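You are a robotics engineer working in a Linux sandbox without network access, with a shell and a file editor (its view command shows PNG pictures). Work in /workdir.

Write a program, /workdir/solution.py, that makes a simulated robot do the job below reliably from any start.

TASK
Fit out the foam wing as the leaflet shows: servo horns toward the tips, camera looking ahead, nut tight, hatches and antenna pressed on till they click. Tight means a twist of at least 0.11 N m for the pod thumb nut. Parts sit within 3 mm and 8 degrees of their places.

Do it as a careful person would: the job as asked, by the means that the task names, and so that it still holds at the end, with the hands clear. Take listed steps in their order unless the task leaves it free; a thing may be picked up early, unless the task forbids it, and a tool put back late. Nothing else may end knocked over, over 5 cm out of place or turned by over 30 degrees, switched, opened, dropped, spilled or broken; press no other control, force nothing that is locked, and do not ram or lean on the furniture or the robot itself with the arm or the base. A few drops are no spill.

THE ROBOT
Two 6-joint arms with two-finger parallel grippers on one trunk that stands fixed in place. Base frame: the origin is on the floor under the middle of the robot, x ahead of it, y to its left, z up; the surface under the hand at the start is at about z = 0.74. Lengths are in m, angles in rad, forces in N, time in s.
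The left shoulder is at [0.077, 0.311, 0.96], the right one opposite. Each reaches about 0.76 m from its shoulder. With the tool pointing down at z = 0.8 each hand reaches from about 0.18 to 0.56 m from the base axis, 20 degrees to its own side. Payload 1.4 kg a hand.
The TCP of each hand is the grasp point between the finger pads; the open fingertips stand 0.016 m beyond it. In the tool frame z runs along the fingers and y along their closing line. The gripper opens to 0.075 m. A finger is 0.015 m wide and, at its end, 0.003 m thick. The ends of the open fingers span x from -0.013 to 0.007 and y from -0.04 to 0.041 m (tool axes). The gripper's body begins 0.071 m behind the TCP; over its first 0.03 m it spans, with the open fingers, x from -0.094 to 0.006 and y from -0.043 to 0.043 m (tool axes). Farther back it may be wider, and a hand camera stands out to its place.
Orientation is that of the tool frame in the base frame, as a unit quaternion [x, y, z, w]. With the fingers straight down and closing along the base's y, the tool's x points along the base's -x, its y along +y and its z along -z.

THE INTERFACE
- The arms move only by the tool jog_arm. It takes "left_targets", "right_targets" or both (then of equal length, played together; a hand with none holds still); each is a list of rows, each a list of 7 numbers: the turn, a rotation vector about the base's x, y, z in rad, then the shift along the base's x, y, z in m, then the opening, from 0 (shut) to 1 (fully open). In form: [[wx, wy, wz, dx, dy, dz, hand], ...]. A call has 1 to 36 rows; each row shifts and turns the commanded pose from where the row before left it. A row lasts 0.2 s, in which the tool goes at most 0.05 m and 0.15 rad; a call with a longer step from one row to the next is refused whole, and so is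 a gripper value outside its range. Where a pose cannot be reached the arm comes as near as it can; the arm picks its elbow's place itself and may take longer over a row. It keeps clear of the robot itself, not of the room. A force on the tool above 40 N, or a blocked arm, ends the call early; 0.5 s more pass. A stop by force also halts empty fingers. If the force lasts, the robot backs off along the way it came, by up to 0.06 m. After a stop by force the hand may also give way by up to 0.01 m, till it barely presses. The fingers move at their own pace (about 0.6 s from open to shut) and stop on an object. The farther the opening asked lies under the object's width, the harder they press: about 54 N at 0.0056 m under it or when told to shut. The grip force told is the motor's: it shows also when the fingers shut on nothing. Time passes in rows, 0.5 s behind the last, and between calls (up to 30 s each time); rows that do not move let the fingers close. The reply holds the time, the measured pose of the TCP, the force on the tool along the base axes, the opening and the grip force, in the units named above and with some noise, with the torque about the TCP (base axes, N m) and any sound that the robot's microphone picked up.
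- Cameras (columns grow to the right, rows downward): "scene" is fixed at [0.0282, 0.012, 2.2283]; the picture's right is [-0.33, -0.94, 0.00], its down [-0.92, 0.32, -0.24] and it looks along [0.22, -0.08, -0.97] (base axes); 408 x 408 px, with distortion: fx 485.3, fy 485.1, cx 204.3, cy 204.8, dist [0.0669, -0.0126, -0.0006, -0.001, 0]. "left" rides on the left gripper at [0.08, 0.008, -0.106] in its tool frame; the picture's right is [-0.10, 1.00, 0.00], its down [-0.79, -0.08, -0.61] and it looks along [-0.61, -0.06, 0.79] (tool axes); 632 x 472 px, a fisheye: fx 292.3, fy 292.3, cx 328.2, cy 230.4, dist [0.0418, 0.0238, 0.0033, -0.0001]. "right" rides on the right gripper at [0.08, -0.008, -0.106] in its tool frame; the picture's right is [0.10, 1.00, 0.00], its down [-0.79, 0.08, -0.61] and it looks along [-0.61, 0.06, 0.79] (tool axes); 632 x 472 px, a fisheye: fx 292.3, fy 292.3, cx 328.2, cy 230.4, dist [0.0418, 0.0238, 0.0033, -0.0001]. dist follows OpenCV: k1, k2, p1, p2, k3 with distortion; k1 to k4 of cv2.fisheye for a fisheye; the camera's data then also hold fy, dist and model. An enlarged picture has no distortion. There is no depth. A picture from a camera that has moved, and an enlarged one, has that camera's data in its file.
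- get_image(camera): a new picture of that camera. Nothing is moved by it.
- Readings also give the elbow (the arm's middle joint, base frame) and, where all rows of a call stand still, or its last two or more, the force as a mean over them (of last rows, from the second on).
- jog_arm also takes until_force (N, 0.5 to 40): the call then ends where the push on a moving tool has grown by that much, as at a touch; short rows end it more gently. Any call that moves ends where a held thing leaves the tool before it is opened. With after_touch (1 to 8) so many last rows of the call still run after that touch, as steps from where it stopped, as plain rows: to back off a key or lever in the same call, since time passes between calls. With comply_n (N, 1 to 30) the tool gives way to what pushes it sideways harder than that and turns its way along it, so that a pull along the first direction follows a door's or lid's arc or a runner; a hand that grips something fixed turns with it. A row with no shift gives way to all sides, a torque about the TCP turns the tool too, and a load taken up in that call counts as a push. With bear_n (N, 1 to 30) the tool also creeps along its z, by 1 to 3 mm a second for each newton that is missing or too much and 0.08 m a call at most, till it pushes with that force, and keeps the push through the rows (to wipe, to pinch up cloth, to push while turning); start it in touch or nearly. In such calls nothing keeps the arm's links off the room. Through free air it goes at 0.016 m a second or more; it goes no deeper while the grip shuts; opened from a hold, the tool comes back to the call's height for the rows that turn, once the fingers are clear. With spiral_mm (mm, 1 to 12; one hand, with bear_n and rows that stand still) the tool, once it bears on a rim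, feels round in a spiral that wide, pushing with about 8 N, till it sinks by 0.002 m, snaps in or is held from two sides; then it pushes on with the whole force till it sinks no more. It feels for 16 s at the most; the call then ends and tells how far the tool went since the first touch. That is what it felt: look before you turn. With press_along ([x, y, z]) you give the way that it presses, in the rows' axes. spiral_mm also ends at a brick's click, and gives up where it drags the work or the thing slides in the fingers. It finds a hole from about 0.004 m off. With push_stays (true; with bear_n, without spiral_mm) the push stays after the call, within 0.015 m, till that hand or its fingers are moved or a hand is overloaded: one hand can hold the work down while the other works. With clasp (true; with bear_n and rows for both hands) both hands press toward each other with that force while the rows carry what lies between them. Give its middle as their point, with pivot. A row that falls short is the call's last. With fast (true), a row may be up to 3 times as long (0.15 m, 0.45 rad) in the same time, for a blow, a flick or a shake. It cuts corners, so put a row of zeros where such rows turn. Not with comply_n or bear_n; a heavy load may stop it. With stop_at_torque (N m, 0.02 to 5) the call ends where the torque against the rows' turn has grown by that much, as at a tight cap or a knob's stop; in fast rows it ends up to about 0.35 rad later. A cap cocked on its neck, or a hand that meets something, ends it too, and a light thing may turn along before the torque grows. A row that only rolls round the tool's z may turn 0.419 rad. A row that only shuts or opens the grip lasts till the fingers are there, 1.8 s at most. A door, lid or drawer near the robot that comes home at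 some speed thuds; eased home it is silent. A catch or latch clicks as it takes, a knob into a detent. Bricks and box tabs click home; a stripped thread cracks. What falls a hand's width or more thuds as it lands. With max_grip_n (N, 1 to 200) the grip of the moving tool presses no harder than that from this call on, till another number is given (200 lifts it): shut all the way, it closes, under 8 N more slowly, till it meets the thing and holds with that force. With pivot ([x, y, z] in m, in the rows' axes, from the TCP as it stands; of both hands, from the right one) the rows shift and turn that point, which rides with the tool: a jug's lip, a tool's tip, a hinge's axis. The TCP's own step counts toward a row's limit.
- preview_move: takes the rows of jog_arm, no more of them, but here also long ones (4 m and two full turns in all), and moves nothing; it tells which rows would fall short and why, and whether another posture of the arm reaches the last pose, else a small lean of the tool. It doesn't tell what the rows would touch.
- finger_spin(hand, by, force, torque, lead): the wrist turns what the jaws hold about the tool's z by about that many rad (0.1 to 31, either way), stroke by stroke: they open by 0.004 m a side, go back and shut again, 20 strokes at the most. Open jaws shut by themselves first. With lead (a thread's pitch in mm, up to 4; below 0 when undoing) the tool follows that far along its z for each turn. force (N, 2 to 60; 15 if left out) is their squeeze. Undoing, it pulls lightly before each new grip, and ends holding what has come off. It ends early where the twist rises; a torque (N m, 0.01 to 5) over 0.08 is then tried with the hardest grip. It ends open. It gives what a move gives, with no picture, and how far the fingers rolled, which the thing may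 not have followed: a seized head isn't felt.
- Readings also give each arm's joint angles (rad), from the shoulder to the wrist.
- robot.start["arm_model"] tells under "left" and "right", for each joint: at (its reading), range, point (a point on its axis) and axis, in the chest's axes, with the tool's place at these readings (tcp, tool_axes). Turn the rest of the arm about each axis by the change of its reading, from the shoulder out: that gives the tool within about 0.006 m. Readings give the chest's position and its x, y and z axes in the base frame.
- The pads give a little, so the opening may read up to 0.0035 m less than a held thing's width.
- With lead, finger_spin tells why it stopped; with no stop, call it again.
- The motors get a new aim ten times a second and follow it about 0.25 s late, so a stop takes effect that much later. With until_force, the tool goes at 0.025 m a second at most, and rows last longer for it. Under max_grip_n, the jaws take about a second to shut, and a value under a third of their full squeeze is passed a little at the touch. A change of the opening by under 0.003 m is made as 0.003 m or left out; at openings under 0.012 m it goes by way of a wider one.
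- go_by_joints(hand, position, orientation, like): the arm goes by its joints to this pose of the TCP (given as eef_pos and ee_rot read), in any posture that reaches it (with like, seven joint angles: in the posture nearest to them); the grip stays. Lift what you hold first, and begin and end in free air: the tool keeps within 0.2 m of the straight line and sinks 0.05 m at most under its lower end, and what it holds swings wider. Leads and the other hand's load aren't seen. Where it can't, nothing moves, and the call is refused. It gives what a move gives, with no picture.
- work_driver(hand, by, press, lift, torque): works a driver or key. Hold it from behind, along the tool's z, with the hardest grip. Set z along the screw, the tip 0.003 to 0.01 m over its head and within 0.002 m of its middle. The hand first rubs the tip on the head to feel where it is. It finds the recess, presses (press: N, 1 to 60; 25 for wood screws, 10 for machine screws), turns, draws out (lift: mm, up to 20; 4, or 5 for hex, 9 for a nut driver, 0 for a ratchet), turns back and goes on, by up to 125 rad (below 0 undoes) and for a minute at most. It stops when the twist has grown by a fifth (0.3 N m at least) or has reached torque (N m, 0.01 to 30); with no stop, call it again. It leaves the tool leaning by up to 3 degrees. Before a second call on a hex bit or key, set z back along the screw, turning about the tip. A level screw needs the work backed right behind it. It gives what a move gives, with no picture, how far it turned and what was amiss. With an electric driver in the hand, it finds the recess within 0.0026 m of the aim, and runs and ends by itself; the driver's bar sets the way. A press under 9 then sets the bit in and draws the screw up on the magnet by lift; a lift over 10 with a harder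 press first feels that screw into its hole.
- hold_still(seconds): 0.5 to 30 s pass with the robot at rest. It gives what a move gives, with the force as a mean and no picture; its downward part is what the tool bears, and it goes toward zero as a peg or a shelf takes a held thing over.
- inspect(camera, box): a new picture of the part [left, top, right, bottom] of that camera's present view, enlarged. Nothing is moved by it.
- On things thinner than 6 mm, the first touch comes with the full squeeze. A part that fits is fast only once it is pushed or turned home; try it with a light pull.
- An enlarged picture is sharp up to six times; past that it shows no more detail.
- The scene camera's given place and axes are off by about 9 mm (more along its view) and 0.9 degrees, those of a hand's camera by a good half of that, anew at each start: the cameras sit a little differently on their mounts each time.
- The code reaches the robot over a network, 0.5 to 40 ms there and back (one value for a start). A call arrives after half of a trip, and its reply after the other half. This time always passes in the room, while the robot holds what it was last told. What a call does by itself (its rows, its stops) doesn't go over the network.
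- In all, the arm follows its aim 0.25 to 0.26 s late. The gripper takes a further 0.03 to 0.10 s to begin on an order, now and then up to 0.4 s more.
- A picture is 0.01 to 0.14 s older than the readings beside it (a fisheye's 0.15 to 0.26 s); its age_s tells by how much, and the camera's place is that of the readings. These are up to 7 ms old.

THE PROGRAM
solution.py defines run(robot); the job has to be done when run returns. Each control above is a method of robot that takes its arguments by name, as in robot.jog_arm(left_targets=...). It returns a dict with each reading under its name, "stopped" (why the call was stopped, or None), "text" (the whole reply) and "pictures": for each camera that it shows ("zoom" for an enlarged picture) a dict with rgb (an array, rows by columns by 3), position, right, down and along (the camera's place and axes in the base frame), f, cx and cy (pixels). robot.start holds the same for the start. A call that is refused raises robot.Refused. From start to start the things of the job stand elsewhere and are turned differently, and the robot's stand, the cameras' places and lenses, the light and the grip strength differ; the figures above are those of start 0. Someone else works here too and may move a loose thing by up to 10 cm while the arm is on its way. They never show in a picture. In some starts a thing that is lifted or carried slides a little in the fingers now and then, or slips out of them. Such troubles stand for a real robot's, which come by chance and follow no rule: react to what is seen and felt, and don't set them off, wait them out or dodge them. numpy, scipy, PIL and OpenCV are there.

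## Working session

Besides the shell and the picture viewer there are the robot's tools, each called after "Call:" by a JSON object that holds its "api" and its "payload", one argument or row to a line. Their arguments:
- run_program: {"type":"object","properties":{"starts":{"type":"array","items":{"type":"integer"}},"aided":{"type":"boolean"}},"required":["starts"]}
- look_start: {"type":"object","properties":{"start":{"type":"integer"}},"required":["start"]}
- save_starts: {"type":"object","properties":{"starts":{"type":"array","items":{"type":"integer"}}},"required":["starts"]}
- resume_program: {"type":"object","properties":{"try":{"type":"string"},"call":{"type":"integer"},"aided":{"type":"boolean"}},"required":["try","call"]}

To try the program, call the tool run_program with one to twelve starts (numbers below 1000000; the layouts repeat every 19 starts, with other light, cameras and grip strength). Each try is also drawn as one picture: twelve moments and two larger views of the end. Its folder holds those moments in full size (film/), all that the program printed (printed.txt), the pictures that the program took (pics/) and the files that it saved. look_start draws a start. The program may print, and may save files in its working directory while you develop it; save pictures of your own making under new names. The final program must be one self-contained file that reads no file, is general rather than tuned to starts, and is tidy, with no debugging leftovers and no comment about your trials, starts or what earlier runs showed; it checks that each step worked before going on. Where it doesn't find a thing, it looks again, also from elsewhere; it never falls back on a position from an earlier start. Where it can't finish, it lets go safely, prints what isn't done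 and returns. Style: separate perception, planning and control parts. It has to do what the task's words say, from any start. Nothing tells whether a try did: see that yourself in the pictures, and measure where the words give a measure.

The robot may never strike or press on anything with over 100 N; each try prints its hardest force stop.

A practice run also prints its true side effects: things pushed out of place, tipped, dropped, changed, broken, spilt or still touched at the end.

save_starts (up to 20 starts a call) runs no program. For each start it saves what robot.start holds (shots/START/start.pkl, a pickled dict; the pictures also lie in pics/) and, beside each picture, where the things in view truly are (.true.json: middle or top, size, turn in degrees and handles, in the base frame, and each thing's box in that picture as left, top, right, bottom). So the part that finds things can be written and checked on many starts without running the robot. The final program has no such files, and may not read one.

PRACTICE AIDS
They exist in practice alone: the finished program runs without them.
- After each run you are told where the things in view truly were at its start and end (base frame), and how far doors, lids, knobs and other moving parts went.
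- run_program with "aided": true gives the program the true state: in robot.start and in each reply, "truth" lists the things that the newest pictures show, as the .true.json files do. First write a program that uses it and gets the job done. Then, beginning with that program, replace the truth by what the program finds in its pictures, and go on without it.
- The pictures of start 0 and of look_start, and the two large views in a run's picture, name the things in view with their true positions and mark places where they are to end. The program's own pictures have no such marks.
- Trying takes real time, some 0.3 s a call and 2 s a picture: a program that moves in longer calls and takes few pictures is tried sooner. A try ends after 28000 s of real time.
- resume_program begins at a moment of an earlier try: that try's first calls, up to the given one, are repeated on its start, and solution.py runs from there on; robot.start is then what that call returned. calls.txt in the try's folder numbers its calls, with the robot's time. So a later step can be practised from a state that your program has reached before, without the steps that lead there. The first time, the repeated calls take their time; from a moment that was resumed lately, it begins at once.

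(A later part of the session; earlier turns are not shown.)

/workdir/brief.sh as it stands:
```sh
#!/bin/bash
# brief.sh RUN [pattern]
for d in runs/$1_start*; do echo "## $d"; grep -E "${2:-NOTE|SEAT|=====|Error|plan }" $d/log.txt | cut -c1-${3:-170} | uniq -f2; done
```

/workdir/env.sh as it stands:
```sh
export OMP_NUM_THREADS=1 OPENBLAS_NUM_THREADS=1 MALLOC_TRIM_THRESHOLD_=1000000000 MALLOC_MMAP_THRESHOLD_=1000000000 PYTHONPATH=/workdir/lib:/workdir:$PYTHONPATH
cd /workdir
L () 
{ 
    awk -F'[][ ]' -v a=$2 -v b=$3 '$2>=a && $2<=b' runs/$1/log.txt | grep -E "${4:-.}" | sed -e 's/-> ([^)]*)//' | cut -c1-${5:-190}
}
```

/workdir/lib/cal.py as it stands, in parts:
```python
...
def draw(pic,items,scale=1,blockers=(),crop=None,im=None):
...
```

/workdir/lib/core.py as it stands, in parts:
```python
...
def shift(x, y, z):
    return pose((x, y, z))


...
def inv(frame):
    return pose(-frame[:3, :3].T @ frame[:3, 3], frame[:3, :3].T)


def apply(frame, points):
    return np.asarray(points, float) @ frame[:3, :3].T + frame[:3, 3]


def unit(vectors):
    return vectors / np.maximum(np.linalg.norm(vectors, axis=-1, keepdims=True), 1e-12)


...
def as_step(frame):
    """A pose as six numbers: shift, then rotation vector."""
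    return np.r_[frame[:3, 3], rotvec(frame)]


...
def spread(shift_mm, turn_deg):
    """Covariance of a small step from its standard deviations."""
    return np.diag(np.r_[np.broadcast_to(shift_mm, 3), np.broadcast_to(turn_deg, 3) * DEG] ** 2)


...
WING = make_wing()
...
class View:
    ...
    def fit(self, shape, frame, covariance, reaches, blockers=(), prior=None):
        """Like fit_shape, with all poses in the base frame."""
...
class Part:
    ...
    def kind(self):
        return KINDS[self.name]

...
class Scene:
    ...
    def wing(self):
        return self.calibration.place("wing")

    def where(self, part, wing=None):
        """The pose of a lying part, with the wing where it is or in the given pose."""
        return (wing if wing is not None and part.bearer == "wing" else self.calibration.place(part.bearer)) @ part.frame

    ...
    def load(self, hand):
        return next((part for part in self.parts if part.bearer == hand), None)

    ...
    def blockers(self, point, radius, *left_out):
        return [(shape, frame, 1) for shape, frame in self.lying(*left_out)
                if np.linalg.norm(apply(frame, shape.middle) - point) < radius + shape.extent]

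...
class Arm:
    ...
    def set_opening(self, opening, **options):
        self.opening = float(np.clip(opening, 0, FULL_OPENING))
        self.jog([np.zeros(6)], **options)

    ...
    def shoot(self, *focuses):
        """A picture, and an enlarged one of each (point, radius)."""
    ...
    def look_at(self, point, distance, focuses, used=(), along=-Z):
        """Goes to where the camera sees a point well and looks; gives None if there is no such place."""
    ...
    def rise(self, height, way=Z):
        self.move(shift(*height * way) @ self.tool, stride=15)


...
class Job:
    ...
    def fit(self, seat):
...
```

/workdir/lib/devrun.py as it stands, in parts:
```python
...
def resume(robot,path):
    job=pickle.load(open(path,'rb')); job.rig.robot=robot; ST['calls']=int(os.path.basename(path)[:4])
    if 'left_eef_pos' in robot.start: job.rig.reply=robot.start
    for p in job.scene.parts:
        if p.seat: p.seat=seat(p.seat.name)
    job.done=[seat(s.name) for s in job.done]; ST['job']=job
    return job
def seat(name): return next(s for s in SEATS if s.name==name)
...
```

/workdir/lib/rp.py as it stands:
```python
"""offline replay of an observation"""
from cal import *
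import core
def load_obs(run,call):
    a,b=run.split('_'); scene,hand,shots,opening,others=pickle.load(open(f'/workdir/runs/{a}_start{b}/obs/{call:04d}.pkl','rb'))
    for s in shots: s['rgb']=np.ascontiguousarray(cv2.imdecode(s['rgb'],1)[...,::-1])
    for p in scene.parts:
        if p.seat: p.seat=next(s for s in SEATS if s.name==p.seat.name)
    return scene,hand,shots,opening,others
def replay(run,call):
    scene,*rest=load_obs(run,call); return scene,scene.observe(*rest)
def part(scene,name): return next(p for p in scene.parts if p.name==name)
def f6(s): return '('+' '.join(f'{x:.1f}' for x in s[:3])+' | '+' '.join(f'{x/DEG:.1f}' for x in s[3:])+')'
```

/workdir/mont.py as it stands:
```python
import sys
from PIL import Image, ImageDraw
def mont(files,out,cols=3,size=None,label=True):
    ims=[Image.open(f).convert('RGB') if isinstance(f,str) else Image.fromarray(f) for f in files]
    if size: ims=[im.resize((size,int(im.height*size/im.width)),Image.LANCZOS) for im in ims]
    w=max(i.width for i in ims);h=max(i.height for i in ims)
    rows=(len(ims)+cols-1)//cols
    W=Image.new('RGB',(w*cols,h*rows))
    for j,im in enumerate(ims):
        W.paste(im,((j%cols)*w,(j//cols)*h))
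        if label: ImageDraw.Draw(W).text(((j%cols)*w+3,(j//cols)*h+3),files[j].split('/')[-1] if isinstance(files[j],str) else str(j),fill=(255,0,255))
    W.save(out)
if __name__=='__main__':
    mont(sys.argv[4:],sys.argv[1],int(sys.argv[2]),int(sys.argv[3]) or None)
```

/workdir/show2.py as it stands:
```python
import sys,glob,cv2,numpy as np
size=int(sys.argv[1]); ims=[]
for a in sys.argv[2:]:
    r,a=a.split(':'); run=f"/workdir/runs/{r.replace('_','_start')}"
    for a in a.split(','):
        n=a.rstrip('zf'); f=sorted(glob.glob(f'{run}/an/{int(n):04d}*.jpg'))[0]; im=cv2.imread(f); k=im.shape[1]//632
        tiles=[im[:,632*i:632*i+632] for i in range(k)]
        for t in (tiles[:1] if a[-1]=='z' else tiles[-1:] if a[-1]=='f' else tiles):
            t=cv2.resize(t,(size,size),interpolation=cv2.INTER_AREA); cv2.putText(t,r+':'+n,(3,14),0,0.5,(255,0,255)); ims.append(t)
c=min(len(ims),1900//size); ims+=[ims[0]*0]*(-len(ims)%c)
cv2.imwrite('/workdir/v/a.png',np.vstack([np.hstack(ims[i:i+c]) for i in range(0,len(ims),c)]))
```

```bash
cd /workdir; source env.sh; ./brief.sh 021 "NOTE|SEAT|TRIAL|plan |Error|heard|finger|bear_n" 230
```

```text
## runs/021_start0
[16 25s] plan 4.9s motor pod table 3.1 left tilt 15 head -3 open 31 short 0.0 > left tilt 15 head -45 open 26 short 0.0 tip (30.5 0.0 13.6) w 21.8
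[36 64s] plan 0.2s motor pod motor pod 0.3 right tilt 15 head -45 open 31 short 0.0 > right tilt 15 head 1 open 26 short 0.0 tip (30.5 0.0 13.6) w 21.8
[58 92s] TRIAL motor pod z -0.0 -> 0.3 want 0.0 caught 3.0 wing moved (-1.2 0.2  TRUE (130.0 -0.2 42.0) yaw 0 tilt 1 z [27, 58]
[68 101s] TRIAL motor pod z -1.0 -> -0.4 want 0.0 caught 3.0 wing moved (-3.2 0.4  TRUE (131.0 -1.3 42.0) yaw 0 tilt 0 z [27, 57]
[78 110s] TRIAL motor pod z 0.8 -> 1.1 want 0.0 caught 3.0 wing moved (-2.4 -0.8 TRUE (130.0 1.0 43.0) yaw 1 tilt 1 z [28, 59]
[82 113s] SEAT motor pod h -0.6 lean 0.4 0.79 (0.4 0.1 -0.8) TRUE (129.0 1.0 42.0) yaw 1 tilt 0 z [27, 57]
[82 113s] plan 1.7s thumb nut thumb nut 1.1 right tilt 0 head -124 open 28 short 0.0 > right tilt 0 head -30 open 23 short 5.2 tip (1.0 0.0 6.2) w 18.6
[102 141s] TRIAL thumb nut z 2.6 -> 2.4 want 0.0 caught 7.0 wing moved (-0.3 -0.0 not in truth
[103 159s] R finger (0.0 0.0 0.0) -> (489.6 -112.2 790.0) F (0.0 -1.1 0.5) w2.6 rel (0.5 -1.6 -1.9 | 1.2 0.5 0.0) {'hand': 'right', 'by': 6, 'lead': 1, 'torque': 0.14} fingers rolled: 0.0 strokes: 0 stopped: the grip shut on nothi
[103 159s] 237, 0.0, 1.611, 1.299, 1.541, -0.045] | left_elbow: [0.1182, 0.3579, 1.217] | right_eef_pos: [0.4947, -0.1035, 0.7905] | right_ee_rot: [0.827, -0.562, 0.016, 0.012] | right_contact_force: [0.0, -1.1, 0.5] | right_mean 
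[106 191s] R finger (0.0 0.0 0.0) -> (497.9 -110.8 787.2) F (1.5 0.5 0.9) w0.0 rel (7.5 3.3 -4.7 | -1.8 -1.5 1.6) {'hand': 'right', 'by': 6, 'lead': 1, 'torque': 0.14} fingers rolled: 3.142 strokes: 2 stopped: the grip shut on not
[109 198s] R finger (0.0 0.0 0.0) -> (497.9 -110.8 787.1) F (0.9 0.7 0.3) w0.0 rel (7.5 3.3 -4.7 | -1.8 -1.5 1.6) {'hand': 'right', 'by': 6, 'lead': 1, 'torque': 0.14} fingers rolled: 0.0 strokes: 0 stopped: the jaws are shut, and
## runs/021_start1
[16 34s] plan 0.4s tail hatch tail hatch 0.9 right tilt 0 head 72 open 60 short 0.0 > right tilt 0 head 1 open 58 short 0.0 tip (-16.5 0.0 4.7) w 54.0
[36 64s] TRIAL tail hatch z 8.8 -> 9.0 want 0.0 caught 3.5 wing moved (0.0 2.2 0 TRUE (53.9 -4.9 44.0) yaw 0 tilt 10 z [31, 57]
[37 68s] R 8r (0.0 0.0 0.0) -> (411.0 -65.1 789.1) F (-0.5 -0.5 7.5) w53.0 rel (-0.4 -3.8 8.8 | 0.1 0.1 -0.3) {'bear_n': 8, 'press_along': [0, 0, -1]} 
[40 71s] R 8r (0.0 0.0 0.0) -> (411.6 -65.0 788.1) F (-2.0 -3.1 16.4) w53.0 rel (0.0 -3.6 7.8 | 0.6 0.2 -0.0) {'bear_n': 20, 'press_along': [0, 0, -1]} 
[52 80s] TRIAL tail hatch z 7.0 -> 6.9 want 0.5 caught 3.5 wing moved (0.7 -0.2  TRUE (56.0 0.1 40.0) yaw -1 tilt 9 z [27, 54]
[53 83s] R 8r (0.0 0.0 0.0) -> (414.1 -60.5 785.2) F (0.8 -0.8 6.5) w53.0 rel (-0.6 0.7 6.5 | 0.1 0.3 0.1) {'bear_n': 8, 'press_along': [0, 0, -1]} 
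[56 86s] R 8r (0.0 0.0 0.0) -> (414.3 -60.3 784.1) F (-2.1 -1.5 16.6) w53.0 rel (-0.4 1.0 5.3 | 0.3 0.4 0.3) {'bear_n': 20, 'press_along': [0, 0, -1]} 
[59 89s] NOTE tail hatch: the tail hatch cannot be put in as it is held
[60 90s] NOTE tail hatch: there is no way to set the tail hatch down
[60 90s] NOTE nose hatch: there is no way to set the tail hatch down
[60 90s] NOTE camera: there is no way to set the tail hatch down
## runs/021_start13
[16 29s] plan 2.4s video transmitter video transmitter 1.9 left tilt 15 head -91 open 37 short 0.0 > left tilt 15 head -93 open 32 short 8.8 tip (0.0 1.1 5.1) w 28.0
[40 66s] TRIAL video transmitter z 6.9 -> 8.3 want 5.8 caught 8.8 wing moved (1.5 0.4 0 TRUE (-10.7 -72.2 31.0) yaw -1 tilt 0 z [20, 42]
[52 78s] TRIAL video transmitter z 6.6 -> 7.5 want 5.8 caught 8.8 wing moved (0.4 0.1 0 TRUE (-10.5 -72.5 31.0) yaw 1 tilt 1 z [20, 42]
[64 90s] TRIAL video transmitter z 7.1 -> 7.8 want 5.8 caught 8.8 wing moved (-2.3 0.7  TRUE (-11.5 -71.5 31.0) yaw 1 tilt 1 z [20, 42]
[68 94s] SEAT video transmitter h 1.6 lean 6.0 0.64 (0.7 -1.3 1.6) TRUE (-11.5 -72.5 24.0) yaw 0 tilt 0 z [13, 35]
[68 94s] plan 20.9s antenna table 6.5 right tilt 7 head -43 open 27 short 0.0 > right tilt 6 head -79 open 22 short 0.0 tip (5.2 0.0 35.8) w 17.6
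[89 144s] plan 0.3s antenna antenna 2.2 right tilt 40 head -77 open 27 short 0.0 > right tilt 45 head 42 open 22 short 0.0 tip (1.8 0.0 33.5) w 17.6
[110 170s] TRIAL antenna z 0.4 -> 0.8 want 0.0 caught 5.0 wing moved (-2.4 -1.1 not in truth
[111 176s] R 8r (0.0 0.0 0.0) -> (321.8 -143.8 811.4) F (-1.3 -0.8 4.6) w16.2 rel (15.1 12.1 -1.9 | 1.4 -1.5 0.6) {'bear_n': 8, 'press_along': [0, 0, -1]} 
[114 184s] R 8r (0.0 0.0 0.0) -> (342.5 -124.8 795.9) F (1.1 0.9 6.9) w16.2  {'bear_n': 20, 'press_along': [0, 0, -1]} 
[117 192s] NOTE antenna: the antenna cannot be put in as it is held
[126 206s] plan 0.8s antenna antenna 3.5 left tilt 27 head 30 open 23 short 0.0 > left tilt 60 head -63 open 22 short 0.0 tip (0.7 0.0 35.2) w 17.6
[148 244s] TRIAL antenna z -0.7 -> -0.7 want 0.0 caught 5.0 wing moved (0.0 0.0 0 not in truth
[149 252s] L 8r (0.0 0.0 0.0) -> (315.2 -142.6 806.1) F (-0.1 1.0 2.6) w16.2 rel (5.5 -9.1 -3.5 | -2.5 -1.6 -0.2) {'bear_n': 8, 'press_along': [0, 0, -1]} 
[152 257s] L 8r (0.0 0.0 0.0) -> (325.6 -160.7 812.9) F (0.4 -0.5 0.5) w16.1  {'bear_n': 20, 'press_along': [0, 0, -1]} stops so far: 1, the hardest at 40 N stopped in row 8 (left hand): the force on the tool passed its limit at 4
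[155 259s] NOTE antenna: the antenna cannot be put in as it is held
[163 275s] plan 1.5s antenna antenna 3.0 left tilt 25 head 57 open 27 short 0.0 > left tilt 60 head -63 open 22 short 0.0 tip (0.7 0.0 35.2) w 17.6
[183 314s] TRIAL antenna z 2.9 -> 2.9 want 0.0 caught 5.0 wing moved (0.0 0.0 0 not in truth
[184 319s] L 8r (0.0 0.0 0.0) -> (316.2 -142.3 807.5) F (-0.9 0.2 1.9) w16.2 rel (6.2 -9.7 -2.7 | -1.7 -1.2 -0.1) {'bear_n': 8, 'press_along': [0, 0, -1]} stops so far: 1, the hardest at 40 N
[187 326s] L 8r (0.0 0.0 0.0) -> (323.7 -157.1 804.5) F (-6.4 8.2 22.4) w16.1  {'bear_n': 20, 'press_along': [0, 0, -1]} stops so far: 1, the hardest at 40 N
[190 329s] NOTE antenna: the antenna cannot be put in as it is held
[199 346s] plan 1.4s antenna antenna 3.0 left tilt 25 head 57 open 27 short 0.0 > left tilt 60 head -63 open 22 short 0.0 tip (0.7 0.0 35.2) w 17.6
[219 381s] TRIAL antenna z 0.4 -> 0.4 want 0.0 caught 5.0 wing moved (0.0 0.0 0 not in truth
[220 389s] L 8r (0.0 0.0 0.0) -> (312.0 -142.2 807.2) F (0.3 0.5 2.8) w16.2 rel (6.7 -10.2 -2.9 | -3.1 -1.9 -0.4) {'bear_n': 8, 'press_along': [0, 0, -1]} stops so far: 1, the hardest at 40 N
[223 393s] L 8r (0.0 0.0 0.0) -> (322.5 -160.1 812.1) F (-0.7 -1.7 0.9) w16.1  {'bear_n': 20, 'press_along': [0, 0, -1]} stops so far: 2, the hardest at 40 N stopped in row 8 (left hand): the force on the tool passed its limit at 
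[226 398s] NOTE antenna: the antenna cannot be put in as it is held
[234 414s] plan 0.9s antenna antenna 3.5 left tilt 27 head 30 open 23 short 0.0 > left tilt 60 head -63 open 22 short 0.0 tip (0.7 0.0 35.2) w 17.6
[237 416s] plan 1.4s antenna antenna 3.2 left tilt 25 head 39 open 23 short 0.0 > left tilt 60 head -63 open 22 short 0.0 tip (0.7 0.0 35.2) w 17.6
## runs/021_start16
[20 37s] plan 1.7s motor pod table 3.0 left tilt 0 head -1 open 31 short 0.0 > left tilt 0 head 68 open 26 short 0.0 tip (29.8 0.0 13.8) w 21.8
[40 71s] plan 0.0s motor pod motor pod 0.3 right tilt 15 head 68 open 31 short 0.0 > right tilt 15 head 2 open 26 short 0.0 tip (30.5 0.0 13.6) w 21.8
[61 100s] TRIAL motor pod z -0.8 -> -0.6 want 0.0 caught 3.0 wing moved (0.2 -0.2  TRUE (130.0 -1.2 42.0) yaw -1 tilt 1 z [26, 57]
[71 109s] TRIAL motor pod z 5.7 -> 7.0 want 0.0 caught 3.0 wing moved (-1.5 -0.1 TRUE (134.0 2.0 49.0) yaw 0 tilt 0 z [34, 64]
[81 118s] TRIAL motor pod z 0.2 -> 0.6 want 0.0 caught 3.0 wing moved (0.1 -0.1  TRUE (130.0 1.0 43.0) yaw 0 tilt 0 z [28, 59]
[85 121s] SEAT motor pod h -0.6 lean 0.4 0.79 (0.4 0.3 -0.7) TRUE (130.0 1.0 42.0) yaw 0 tilt 0 z [27, 57]
[85 121s] plan 1.8s thumb nut thumb nut 1.2 right tilt 0 head -93 open 24 short 0.0 > right tilt 0 head 2 open 23 short 0.0 tip (1.0 0.0 4.8) w 18.6
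[88 128s] plan 0.2s thumb nut thumb nut 1.6 right tilt 0 head -10 open 28 short 0.0 > right tilt 0 head 2 open 23 short 0.0 tip (1.0 0.0 4.8) w 18.6
[91 133s] plan 0.2s thumb nut thumb nut 2.6 right tilt 0 head -100 open 24 short 0.0 > right tilt 0 head 2 open 23 short 0.0 tip (1.0 0.0 3.2) w 18.6
[94 138s] plan 3.3s thumb nut table inf
[94 138s] NOTE thumb nut: there is no way to bring the nut to its place
[94 138s] plan 2.9s thumb nut table inf
[94 138s] NOTE thumb nut: there is no way to bring the nut to its place
[94 138s] plan 2.9s thumb nut table inf
[94 138s] NOTE thumb nut: there is no way to bring the nut to its place
[94 138s] plan 3.0s thumb nut table inf
[94 138s] NOTE thumb nut: there is no way to bring the nut to its place
[94 138s] plan 2.8s thumb nut table inf
[94 138s] NOTE thumb nut: there is no way to bring the nut to its place
## runs/021_start9
[16 30s] plan 2.1s left fin left fin 0.4 left tilt 0 head -1 open 13 short 0.0 > left tilt 0 head 1 open 12 short 0.0 tip (-15.3 0.0 20.8) w 4.0
[40 61s] TRIAL left fin z 9.3 -> 12.4 want 0.0 caught 11.0 wing moved (1.0 -1.7  TRUE (88.5 201.5 48.0) yaw -1 tilt 13 z [2, 95]
[52 78s] TRIAL left fin z 11.2 -> 12.1 want 0.0 caught 11.0 wing moved (-2.2 0.4  TRUE (94.1 200.9 50.0) yaw -2 tilt 13 z [4, 96]
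[64 92s] TRIAL left fin z 6.7 -> 11.3 want 0.0 caught 11.0 wing moved (-5.1 -0.7 TRUE (93.5 202.4 48.0) yaw 1 tilt 16 z [0, 95]
[68 97s] SEAT left fin h 1.5 lean 19.8 0.76 (-4.4 -0.0 6.2) TRUE (94.5 199.4 47.0) yaw 0 tilt 20 z [-2, 96]
[68 97s] plan 0.1s right fin right fin 3.8 right tilt 60 head -1 open 13 short 0.0 > right tilt 60 head 1 open 12 short 0.0 tip (26.9 0.0 69.7) w 4.0
[93 134s] TRIAL right fin z -1.3 -> -1.0 want 0.0 caught 11.0 wing moved (-0.0 0.2  TRUE (86.5 -201.5 45.0) yaw 0 tilt 0 z [6, 84]
[104 145s] TRIAL right fin z 0.1 -> 0.6 want 0.0 caught 11.0 wing moved (-3.2 0.9  TRUE (87.0 -202.0 47.0) yaw 1 tilt 1 z [7, 86]
[115 156s] TRIAL right fin z -0.7 -> -0.1 want 0.0 caught 11.0 wing moved (-7.6 -1.7 TRUE (85.5 -202.5 45.0) yaw 0 tilt 1 z [6, 85]
[119 159s] SEAT right fin h -1.8 lean 2.5 0.78 (-1.7 -0.7 -1.4) TRUE (85.5 -203.5 42.0) yaw 0 tilt 0 z [3, 81]
```

```bash
cd /workdir; source env.sh; ls runs/021_start1/an runs/021_start9/an | tr '\n' ' '; python3 show2.py 420 021_1:19z,27z,30z,55z 021_9:20z,28z,31z,84z
```

```text
runs/021_start1/an: 0004.jpg 0008.jpg 0012.jpg 0016.jpg 0019.jpg 0027.jpg 0030.jpg 0036.jpg 0039.jpg 0042.jpg 0046.jpg 0052.jpg 0055.jpg 0058.jpg  runs/021_start9/an: 0004.jpg 0008.jpg 0012.jpg 0016.jpg 0020.jpg 0029.jpg 0032.jpg 0040.jpg 0044.jpg 0052.jpg 0056.jpg 0064.jpg 0068.jpg 0072.jpg 0083.jpg 0086.jpg 0093.jpg 0097.jpg 0104.jpg 0108.jpg 0115.jpg 0119.jpg Traceback (most recent call last):
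  File "/workdir/show2.py", line 6, in <module>
    n=a.rstrip('zf'); f=sorted(glob.glob(f'{run}/an/{int(n):04d}*.jpg'))[0]; im=cv2.imread(f); k=im.shape[1]//632
                        ~~~~~~~~~~~~~~~~~~~~~~~~~~~~~~~~~~~~~~~~~~~~~~~~^^^
IndexError: list index out of range
```

```bash
cd /workdir; source env.sh; python3 show2.py 480 021_1:19z,27z,30z,55z 021_9:20z,29z,32z,86z
```

```text
(no output)
```

View /workdir/v/a.png

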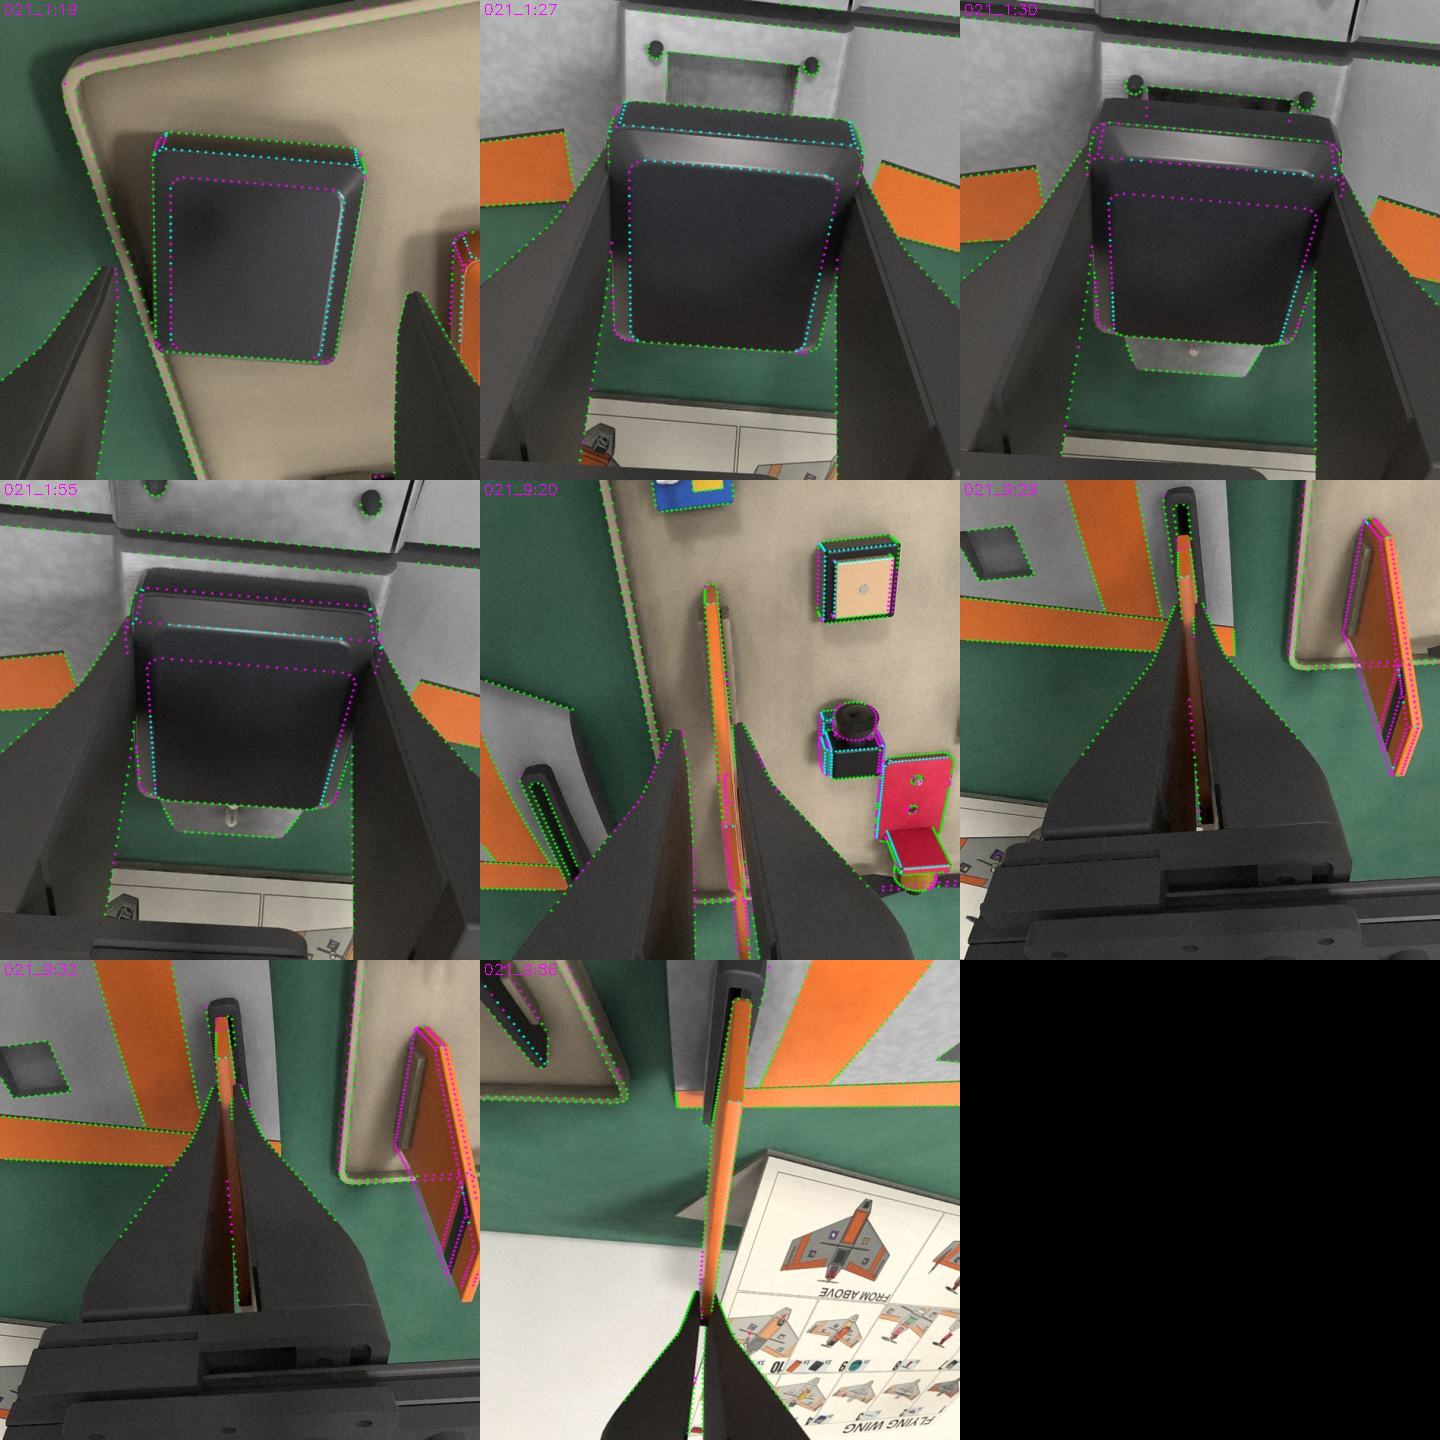

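```bash
cd /workdir; source env.sh; L 021_start0 95 111 . 330 | grep -v "look\|left_elbow"; grep -A0 "strokes" runs/021_start0/log.txt | grep -o "stopped: the.*" | cut -c1-300 | sort -u; L 021_start1 27 30 look 200; ls runs/021_start0/an runs/021_start13/an runs/021_start16/an| tr '\n' ' ' | sed 's/.jpg//g; s/ 0*/ /g'
```

```text
[97 137s] R 3r (-2.6 -1.5 -5.5)  F (-0.8 -0.2 0.6) w16.0 rel (-1.0 0.7 8.6 | -0.9 -0.5 0.2)  
[98 139s] R 3r (1.0 -0.7 -0.6)  F (-1.3 -0.5 0.6) w16.0 rel (0.2 -1.0 8.5 | -1.0 -0.6 0.2)  
[99 140s] R 4r (-0.1 1.0 -5.0)  F (0.2 0.3 0.2) w16.0 rel (0.7 -0.1 5.3 | -1.0 -0.7 0.2)  
[100 141s] R 3r (0.0 0.0 -2.3)  F (0.1 -0.3 -0.6) w16.0 rel (0.0 -0.5 2.6 | -1.0 -0.6 0.2)  
[102 141s] TRIAL thumb nut z 2.6 -> 2.4 want 0.0 caught 7.0 wing moved (-0.3 -0.0 not in truth
[102 141s] ===== nut on stud real 271s cpu 49s mem 249
[103 159s] R finger (0.0 0.0 0.0)  F (0.0 -1.1 0.5) w2.6 rel (0.5 -1.6 -1.9 | 1.2 0.5 0.0) {'hand': 'right', 'by': 6, 'lead': 1, 'torque': 0.14} fingers rolled: 0.0 strokes: 0 stopped: the grip shut on nothing
[106 191s] R finger (0.0 0.0 0.0)  F (1.5 0.5 0.9) w0.0 rel (7.5 3.3 -4.7 | -1.8 -1.5 1.6) {'hand': 'right', 'by': 6, 'lead': 1, 'torque': 0.14} fingers rolled: 3.142 strokes: 2 stopped: the grip shut on nothing
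[106 191s] 
[109 198s] R finger (0.0 0.0 0.0)  F (0.9 0.7 0.3) w0.0 rel (7.5 3.3 -4.7 | -1.8 -1.5 1.6) {'hand': 'right', 'by': 6, 'lead': 1, 'torque': 0.14} fingers rolled: 0.0 strokes: 0 stopped: the jaws are shut, and hold nothing
[109 198s] 
[111 198s] ===== end real 385s cpu 66s mem 448
stopped: the grip shut on nothing
stopped: the jaws are shut, and hold nothing
[27 54s] look R wing (-1.1 -0.4 -0.9 | -0.2 0.1 0.1) load 0.67 (0.6 0.2 -1.9 | -0.2 -0.8 0.0) rel (0.4 1.9 41.4 | -0.5 -0.8 0.3) TRUE (58.0 1.0 78.0) yaw 0 tilt 1 z [70, 87]
[30 56s] look R wing (-0.0 1.1 0.6 | -0.0 -0.3 0.1) load 0.60 (-5.4 0.4 -3.9 | 0.3 10.5 0.3) rel (2.9 0.8 20.8 | -0.5 9.7 -0.1) TRUE (58.0 -2.0 55.0) yaw 0 tilt 1 z [46, 64]
runs/021_start0/an: 4 8 12 16 20 29 40 49 52 58 62 68 72 78 82 85 93 96 102 105 108 111  runs/021_start13/an: 4 8 12 16 20 29 32 40 44 52 56 64 68 72 82 92 101 104 110 113 116 121 130 139 142 148 151 154 158 166 174 177 183 186 189 194 202 210 213 219 222 225 229 237 240  runs/021_start16/an: 4 8 12 16 20 24 35 44 52 55 61 65 71 75 81 85 88 91 94 
```

```bash
cd /workdir; source env.sh; L 021_start9 28 40 . 230 | cut -c1-210 | sed 's/F ([^)]*)//'; python3 show2.py 400 021_0:85z,96z,102z,105z,108z 021_13:68z,104z,110z,113z,148z 021_16:88z,94z
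```

```text
[29 50s] look L wing (1.2 1.6 -0.9 | 0.0 0.1 -0.0) load 0.63 (0.2 0.2 0.1 | 0.6 0.4 -1.1) rel (3.1 1.7 44.2 | -0.7 -0.2 1.2) TRUE (90.6 204.5 82.0) yaw 1 tilt 14 z [35, 129]
[29 50s] ===== over left fin real 95s cpu 26s mem 245
[30 53s] L 4r (-5.0 -4.1 -19.0)   w3.0 rel (-2.2 -1.6 27.9 | 0.2 2.7 0.4)  
[32 53s] look L wing (0.7 0.8 0.1 | -0.0 0.0 0.1) load 0.66 (0.1 -0.0 0.0 | -0.1 0.4 0.0) rel (-1.9 -0.7 27.9 | 0.3 3.1 0.5) TRUE (86.5 201.6 65.0) yaw 0 tilt 17 z [17, 113]
[33 55s] L 3r (-2.1 -1.3 -9.1)   w3.0 rel (-4.5 -1.1 17.1 | 0.4 3.4 0.2)  
[34 56s] L 3r (0.3 -0.7 -1.8)   w3.0 rel (-4.3 -1.5 14.6 | 0.0 3.1 -0.2)  
[35 58s] L 4r (7.2 4.8 -1.8)   w3.0 rel (0.8 0.8 13.5 | 0.0 3.3 -0.3)  
[36 59s] L 4r (-1.5 0.3 -1.3)   w3.0 rel (1.0 -0.7 14.0 | -0.8 0.5 -0.2)  
[37 60s] L 3r (-0.3 -0.6 -15.2)   w3.0 rel (1.2 -0.9 11.1 | -0.5 0.4 -0.2)  
[38 61s] L 2r (-1.2 -1.4 -12.2)   w3.0 rel (1.3 -1.0 9.3 | 0.3 -0.4 -0.2)  
[40 61s] look L wing (0.3 1.2 3.5 | -0.2 1.6 0.3) load 0.61 (-0.1 -0.0 -0.0 | 0.5 0.1 0.6) rel (0.6 -0.3 12.4 | -0.4 1.4 -0.5) TRUE (88.5 201.5 48.0) yaw -1 tilt 13 z [2, 95]
[40 61s] TRIAL left fin z 9.3 -> 12.4 want 0.0 caught 11.0 wing moved (1.0 -1.7  TRUE (88.5 201.5 48.0) yaw -1 tilt 13 z [2, 95]
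```

View /workdir/v/a.png

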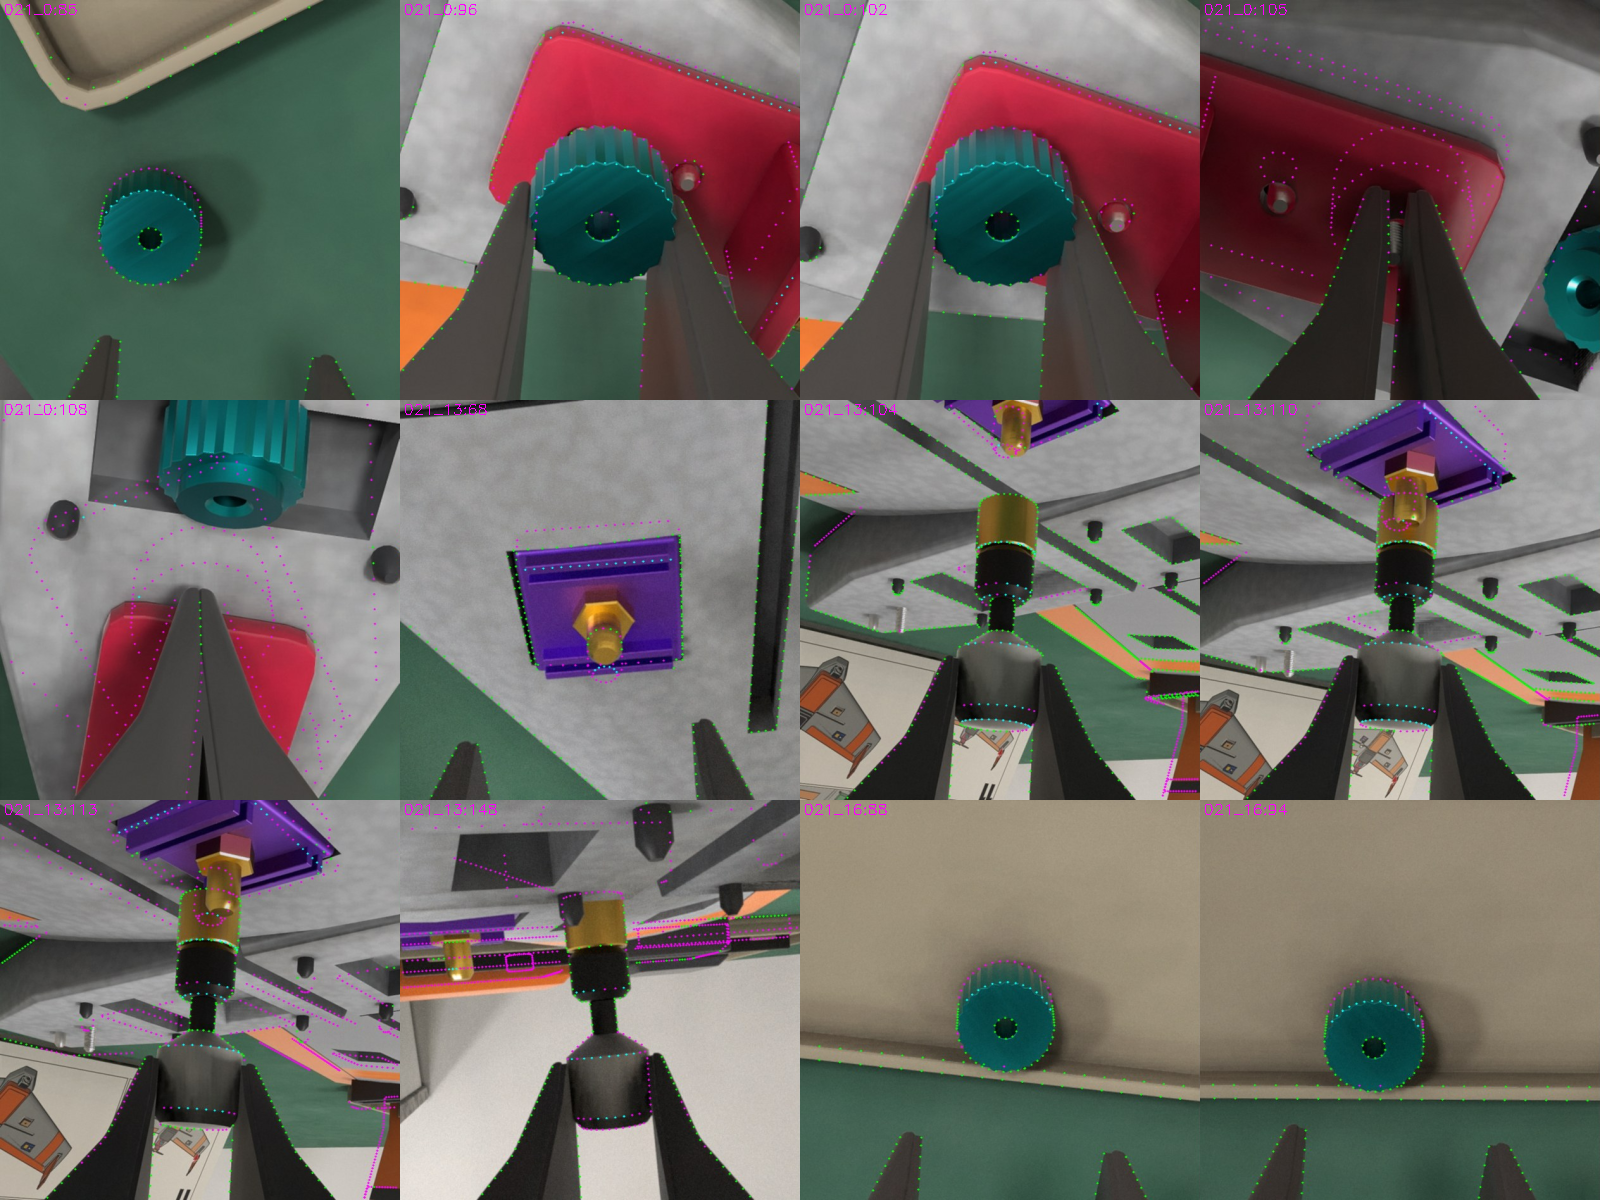

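```bash
cd /workdir; source env.sh
cat > solution.py <<'EOF'
import sys, os
sys.path[:0]=['/workdir/lib','/workdir']
os.environ['OMP_NUM_THREADS']=os.environ['OPENBLAS_NUM_THREADS']='1'
from devrun import *
import mont
@guarded
def run(robot):
    job=resume(robot,glob.glob('/workdir/runs/021_start0/cp/0102*')[0]); ST['seat']=seat('thumb nut'); sc=job.scene
    arm=job.arms['right']; w=arm.other; ims=[]
    pt=apply(sc.wing,(108,0,36))
    v=w.look_at(pt,260,[(pt,25)],[],unit(np.array([0.2,-1,-0.3])))
    def peek():
        s=w.shoot((pt,20)); ims.append(s[0]['rgb'])
    peek()
    arm.set_opening(26); peek()
    arm.set_opening(0); peek()
    arm.rise(5); arm.rise(3); peek()
    arm.rise(8); peek()
    mont.mont(ims,'/workdir/v/a.png',5,380)
EOF
```

```text
(no output)
```

Call:
{"api": "resume_program", "payload": {
  "try": "021_start0",
  "call": 102,
  "aided": true
}}

```text
start 0: the program ran to its end; ended at 150 s after 9 calls; force stops 0; side effects: wing body is still touched; picture: runs/022_start0/film.png
truly, at the start (base frame, m): foam wing middle [0.391, -0.112, 0.758], turned -89.0 degrees; carbon spar middle [0.407, -0.394, 0.75], turned -2.0 degrees; wing battery middle [0.314, 0.284, 0.756], turned -93.0 degrees; radio receiver middle [0.283, 0.213, 0.751], turned 99.0 degrees; autopilot module middle [0.394, 0.28, 0.752], turned -93.0 degrees; motor driver middle [0.335, 0.223, 0.751], turned -93.0 degrees; wing camera middle [0.449, 0.215, 0.757], turned -93.0 degrees; satellite receiver middle [0.391, 0.218, 0.752], turned -93.0 degrees; video transmitter middle [0.452, 0.277, 0.755], turned -93.0 degrees; servo middle [0.293, 0.171, 0.756], turned -93.0 degrees; servo middle [0.349, 0.168, 0.756], turned -93.0 degrees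; wing fin middle [0.424, 0.167, 0.783], turned -93.0 degrees; wing fin middle [0.505, 0.162, 0.783], turned -93.0 degrees; motor pod middle [0.505, 0.244, 0.759], turned -93.0 degrees; nose hatch middle [0.335, -0.452, 0.753], turned -92.0 degrees; tail hatch middle [0.462, -0.457, 0.752], turned -92.0 degrees
truly, at the end (base frame, m): foam wing middle [0.383, -0.113, 0.758], turned -90.0 degrees; carbon spar middle [0.407, -0.394, 0.75], turned -2.0 degrees; radio receiver middle [0.283, 0.213, 0.751], turned 99.0 degrees; autopilot module middle [0.394, 0.28, 0.752], turned -93.0 degrees; motor driver middle [0.335, 0.223, 0.751], turned -93.0 degrees; video transmitter middle [0.452, 0.277, 0.755], turned -93.0 degrees; servo middle [0.293, 0.171, 0.756], turned -93.0 degrees; servo middle [0.348, 0.168, 0.756], turned -93.0 degrees; wing fin middle [0.505, 0.162, 0.783], turned -93.0 degrees; motor pod middle [0.511, -0.112, 0.782], turned -89.0 degrees; nose hatch middle [0.335, -0.452, 0.753], turned -92.0 degrees; tail hatch middle [0.462, -0.457, 0.752], turned -92.0 degrees; pod thumb nut middle [0.491, -0.063, 0.751], turned -76.0 degrees; stubby antenna middle [0.531, -0.5, 0.752], turned -170.0 degrees; flying wing leaflet middle [0.728, -0.086, 0.873], turned -95.0 degrees; wing gear tray middle [0.4, 0.23, 0.749], turned -93.0 degrees
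CRASH 
    ~~~~~~~~^^^^^^^^^^^^^^^^^^^^^^^^^^
  File "/workdir/lib/core.py", line 2100, in jog
    self.mind_load()
    ~~~~~~~~~~~~~~^^
  File "/workdir/lib/core.py", line 2109, in mind_load
    raise Trouble(f"the {part.name} slipped out of the fingers")
core.Trouble: the nut slipped out of the fingers
```

```bash
cd /workdir; source env.sh; ls runs/022_start0/pics/*.png; cat runs/022_start0/log.txt | head -4 | cut -c1-250; python3 -c "
import mont,glob
mont.mont(sorted(glob.glob('runs/022_start0/pics/*zoom*.png'))[-3:],'v/a.png',3,560)"
```

```text
runs/022_start0/pics/122_zoom.png
runs/022_start0/pics/125_left.png
runs/022_start0/pics/126_zoom.png
runs/022_start0/pics/127_left.png
runs/022_start0/pics/128_zoom.png
runs/022_start0/pics/130_left.png
runs/022_start0/pics/131_zoom.png
[103 146s] L 15r (164.4 -472.5 -60.5) -> (427.3 30.4 903.8) F (-1.5 0.5 -0.1) w33.9   
[105 146s] look L wing (-0.1 0.9 1.1 | -0.0 -0.0 0.1)
[108 149s] R 1r (0.0 0.0 0.0) -> (489.0 -117.0 792.5) F (-0.3 0.1 0.4) w25.9 rel (0.1 -1.2 0.7 | -1.8 -0.9 0.2)  
[111 150s] R 1r (0.0 0.0 0.0) -> (489.3 -116.8 792.0) F (0.8 0.0 0.5) w2.2 rel (0.4 -1.0 0.2 | -1.8 -0.9 0.2)  
```

View /workdir/v/a.png

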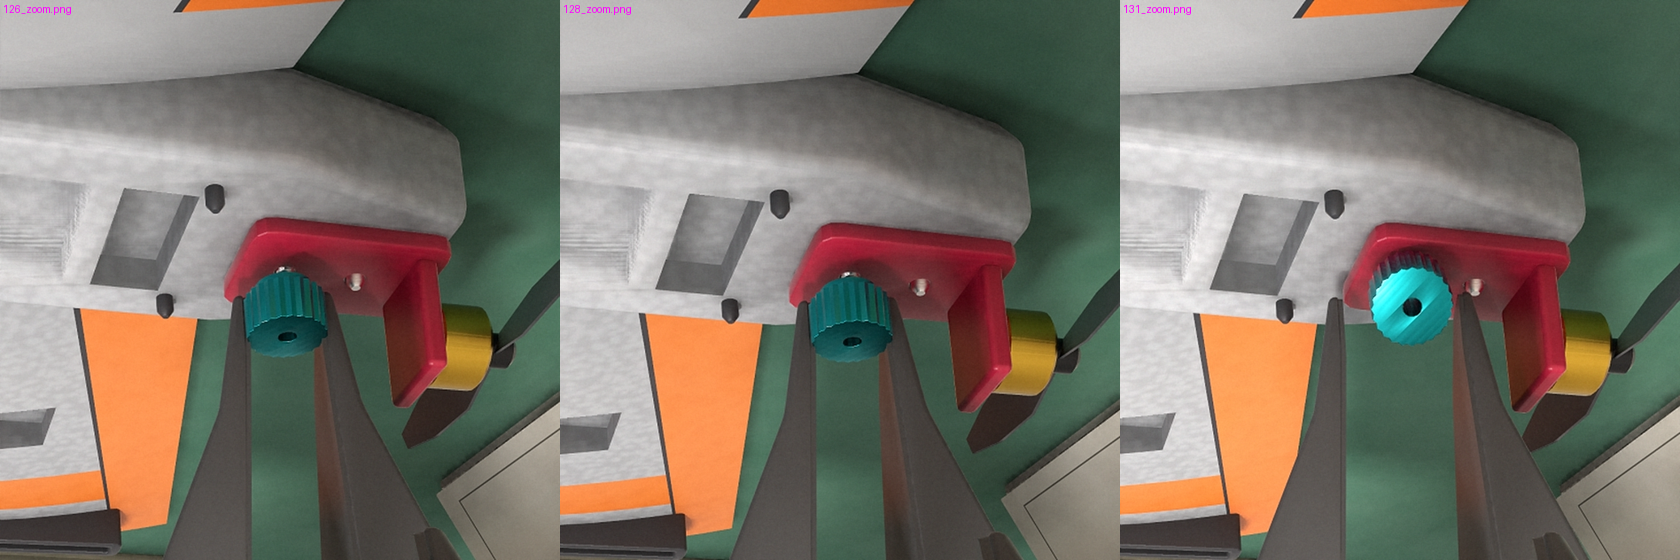

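```bash
cd /workdir; source env.sh; python3 - <<'EOF'
from rp import *
import mont
sc,v=replay('022_0',105); p=part(sc,'nut'); pod=part(sc,'pod'); v.blockers=v.blockers[:1]
best=max((v.fit(p.kind.shape,sc.wing@shift(108,0,30.5+z),spread(3,4),(3,1.5,0.8)) for z in (2,5,8)),key=lambda f:f.support)
print('nut in wing',f6(as_step(inv(sc.wing)@best.frame)),best.support, 'in tool',f6(as_step(p.frame)),f6(as_step(p.gripped)))
f=v.fit(pod.kind.shape,sc.where(pod),spread(2,2),(2,1,0.7)); print('pod',f6(as_step(inv(sc.wing)@f.frame)),f.support)
a=draw(v.pictures[0],[(p.kind.shape,inv(v.camera)@best.frame),(pod.kind.shape,inv(v.camera)@f.frame),(WING,inv(v.camera)@sc.wing)],1,[])
sc,h,shots,*_=load_obs('021_0',108); b=shots[0]['rgb']
sc,h,shots,*_=load_obs('021_0',111); c=shots[-1]['rgb'][:472,80:552]
sc,h,shots,*_=load_obs('021_0',105); d=shots[0]['rgb']
mont.mont([a,b,d],'v/a.png',3,600)
EOF
L 021_start0 85 96 . 200 | sed 's/F ([^)]*)//'; grep -h -o "pod thumb nut middle [^;]*" -r runs/02*/ 2>/dev/null | head -1; python3 -c "
import json,glob
for i in (13,16,2,3):
  for f in sorted(glob.glob(f'shots/{i}/pics/*.true.json')):
    for t in json.load(open(f)) if isinstance(json.load(open(f)),list) else json.load(open(f))['things']:
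      if 'nut' in t['name'] or 'antenna' in t['name']: print(i,{k:v for k,v in t.items() if k not in ('box',)})
" | sort -u | cut -c1-300 | head -5
```

```text
nut in wing (109.2 -5.3 33.8 | -0.4 0.5 -1.3) 0.6364371519532827 in tool (1.9 0.7 21.3 | 165.7 68.7 2.8) (-0.5 -0.0 20.3 | 166.3 68.9 0.2)
pod (108.3 -1.0 26.6 | -0.2 -0.2 0.8) 0.6516810853397608
[85 120s] look R NO WING (2.1 -1.2 -0.7 | 0.2 -0.7 -0.2)
[85 120s] locate 0.5s nut True 0.59 (-1.5 -0.2 -2.3 | -0.0 0.0 2.7) up 1.00 oriented True
[86 123s] R 3r (-11.8 2.0 -43.3)   w25.9   
[87 124s] R 3r (-0.8 0.5 -12.9)   w25.9   
[88 125s] R 2r (0.5 -0.6 -6.0)   w25.9   
[89 126s] R 1r (0.0 0.0 0.0)   w16.0   
[90 127s] R 4r (-0.1 0.3 45.6)   w16.0   
[91 131s] R 15r (254.1 462.3 23.9)   w16.0 rel (-1.4 -1.3 36.0 | -0.4 -0.2 0.4)  
[93 131s] look R wing (0.6 0.4 2.4 | 0.2 0.2 -0.0) load 0.57 (3.0 0.7 0.7 | 0.0 -0.7 -0.0) rel (-0.9 2.0 37.7 | -0.8 -0.2 0.4) not in truth
[93 131s] ===== over thumb nut real 252s cpu 47s mem 247
[94 135s] R 4r (1.1 -1.9 -22.3)   w16.0 rel (2.9 0.6 16.0 | -0.7 -0.6 0.1)  
[96 135s] look R wing (-0.1 0.8 -0.2 | 0.0 -0.1 0.1) load 0.52 (0.2 -0.0 -0.2 | 0.0 -0.3 0.1) rel (2.8 1.5 16.0 | -1.0 -0.7 0.2) not in truth
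```

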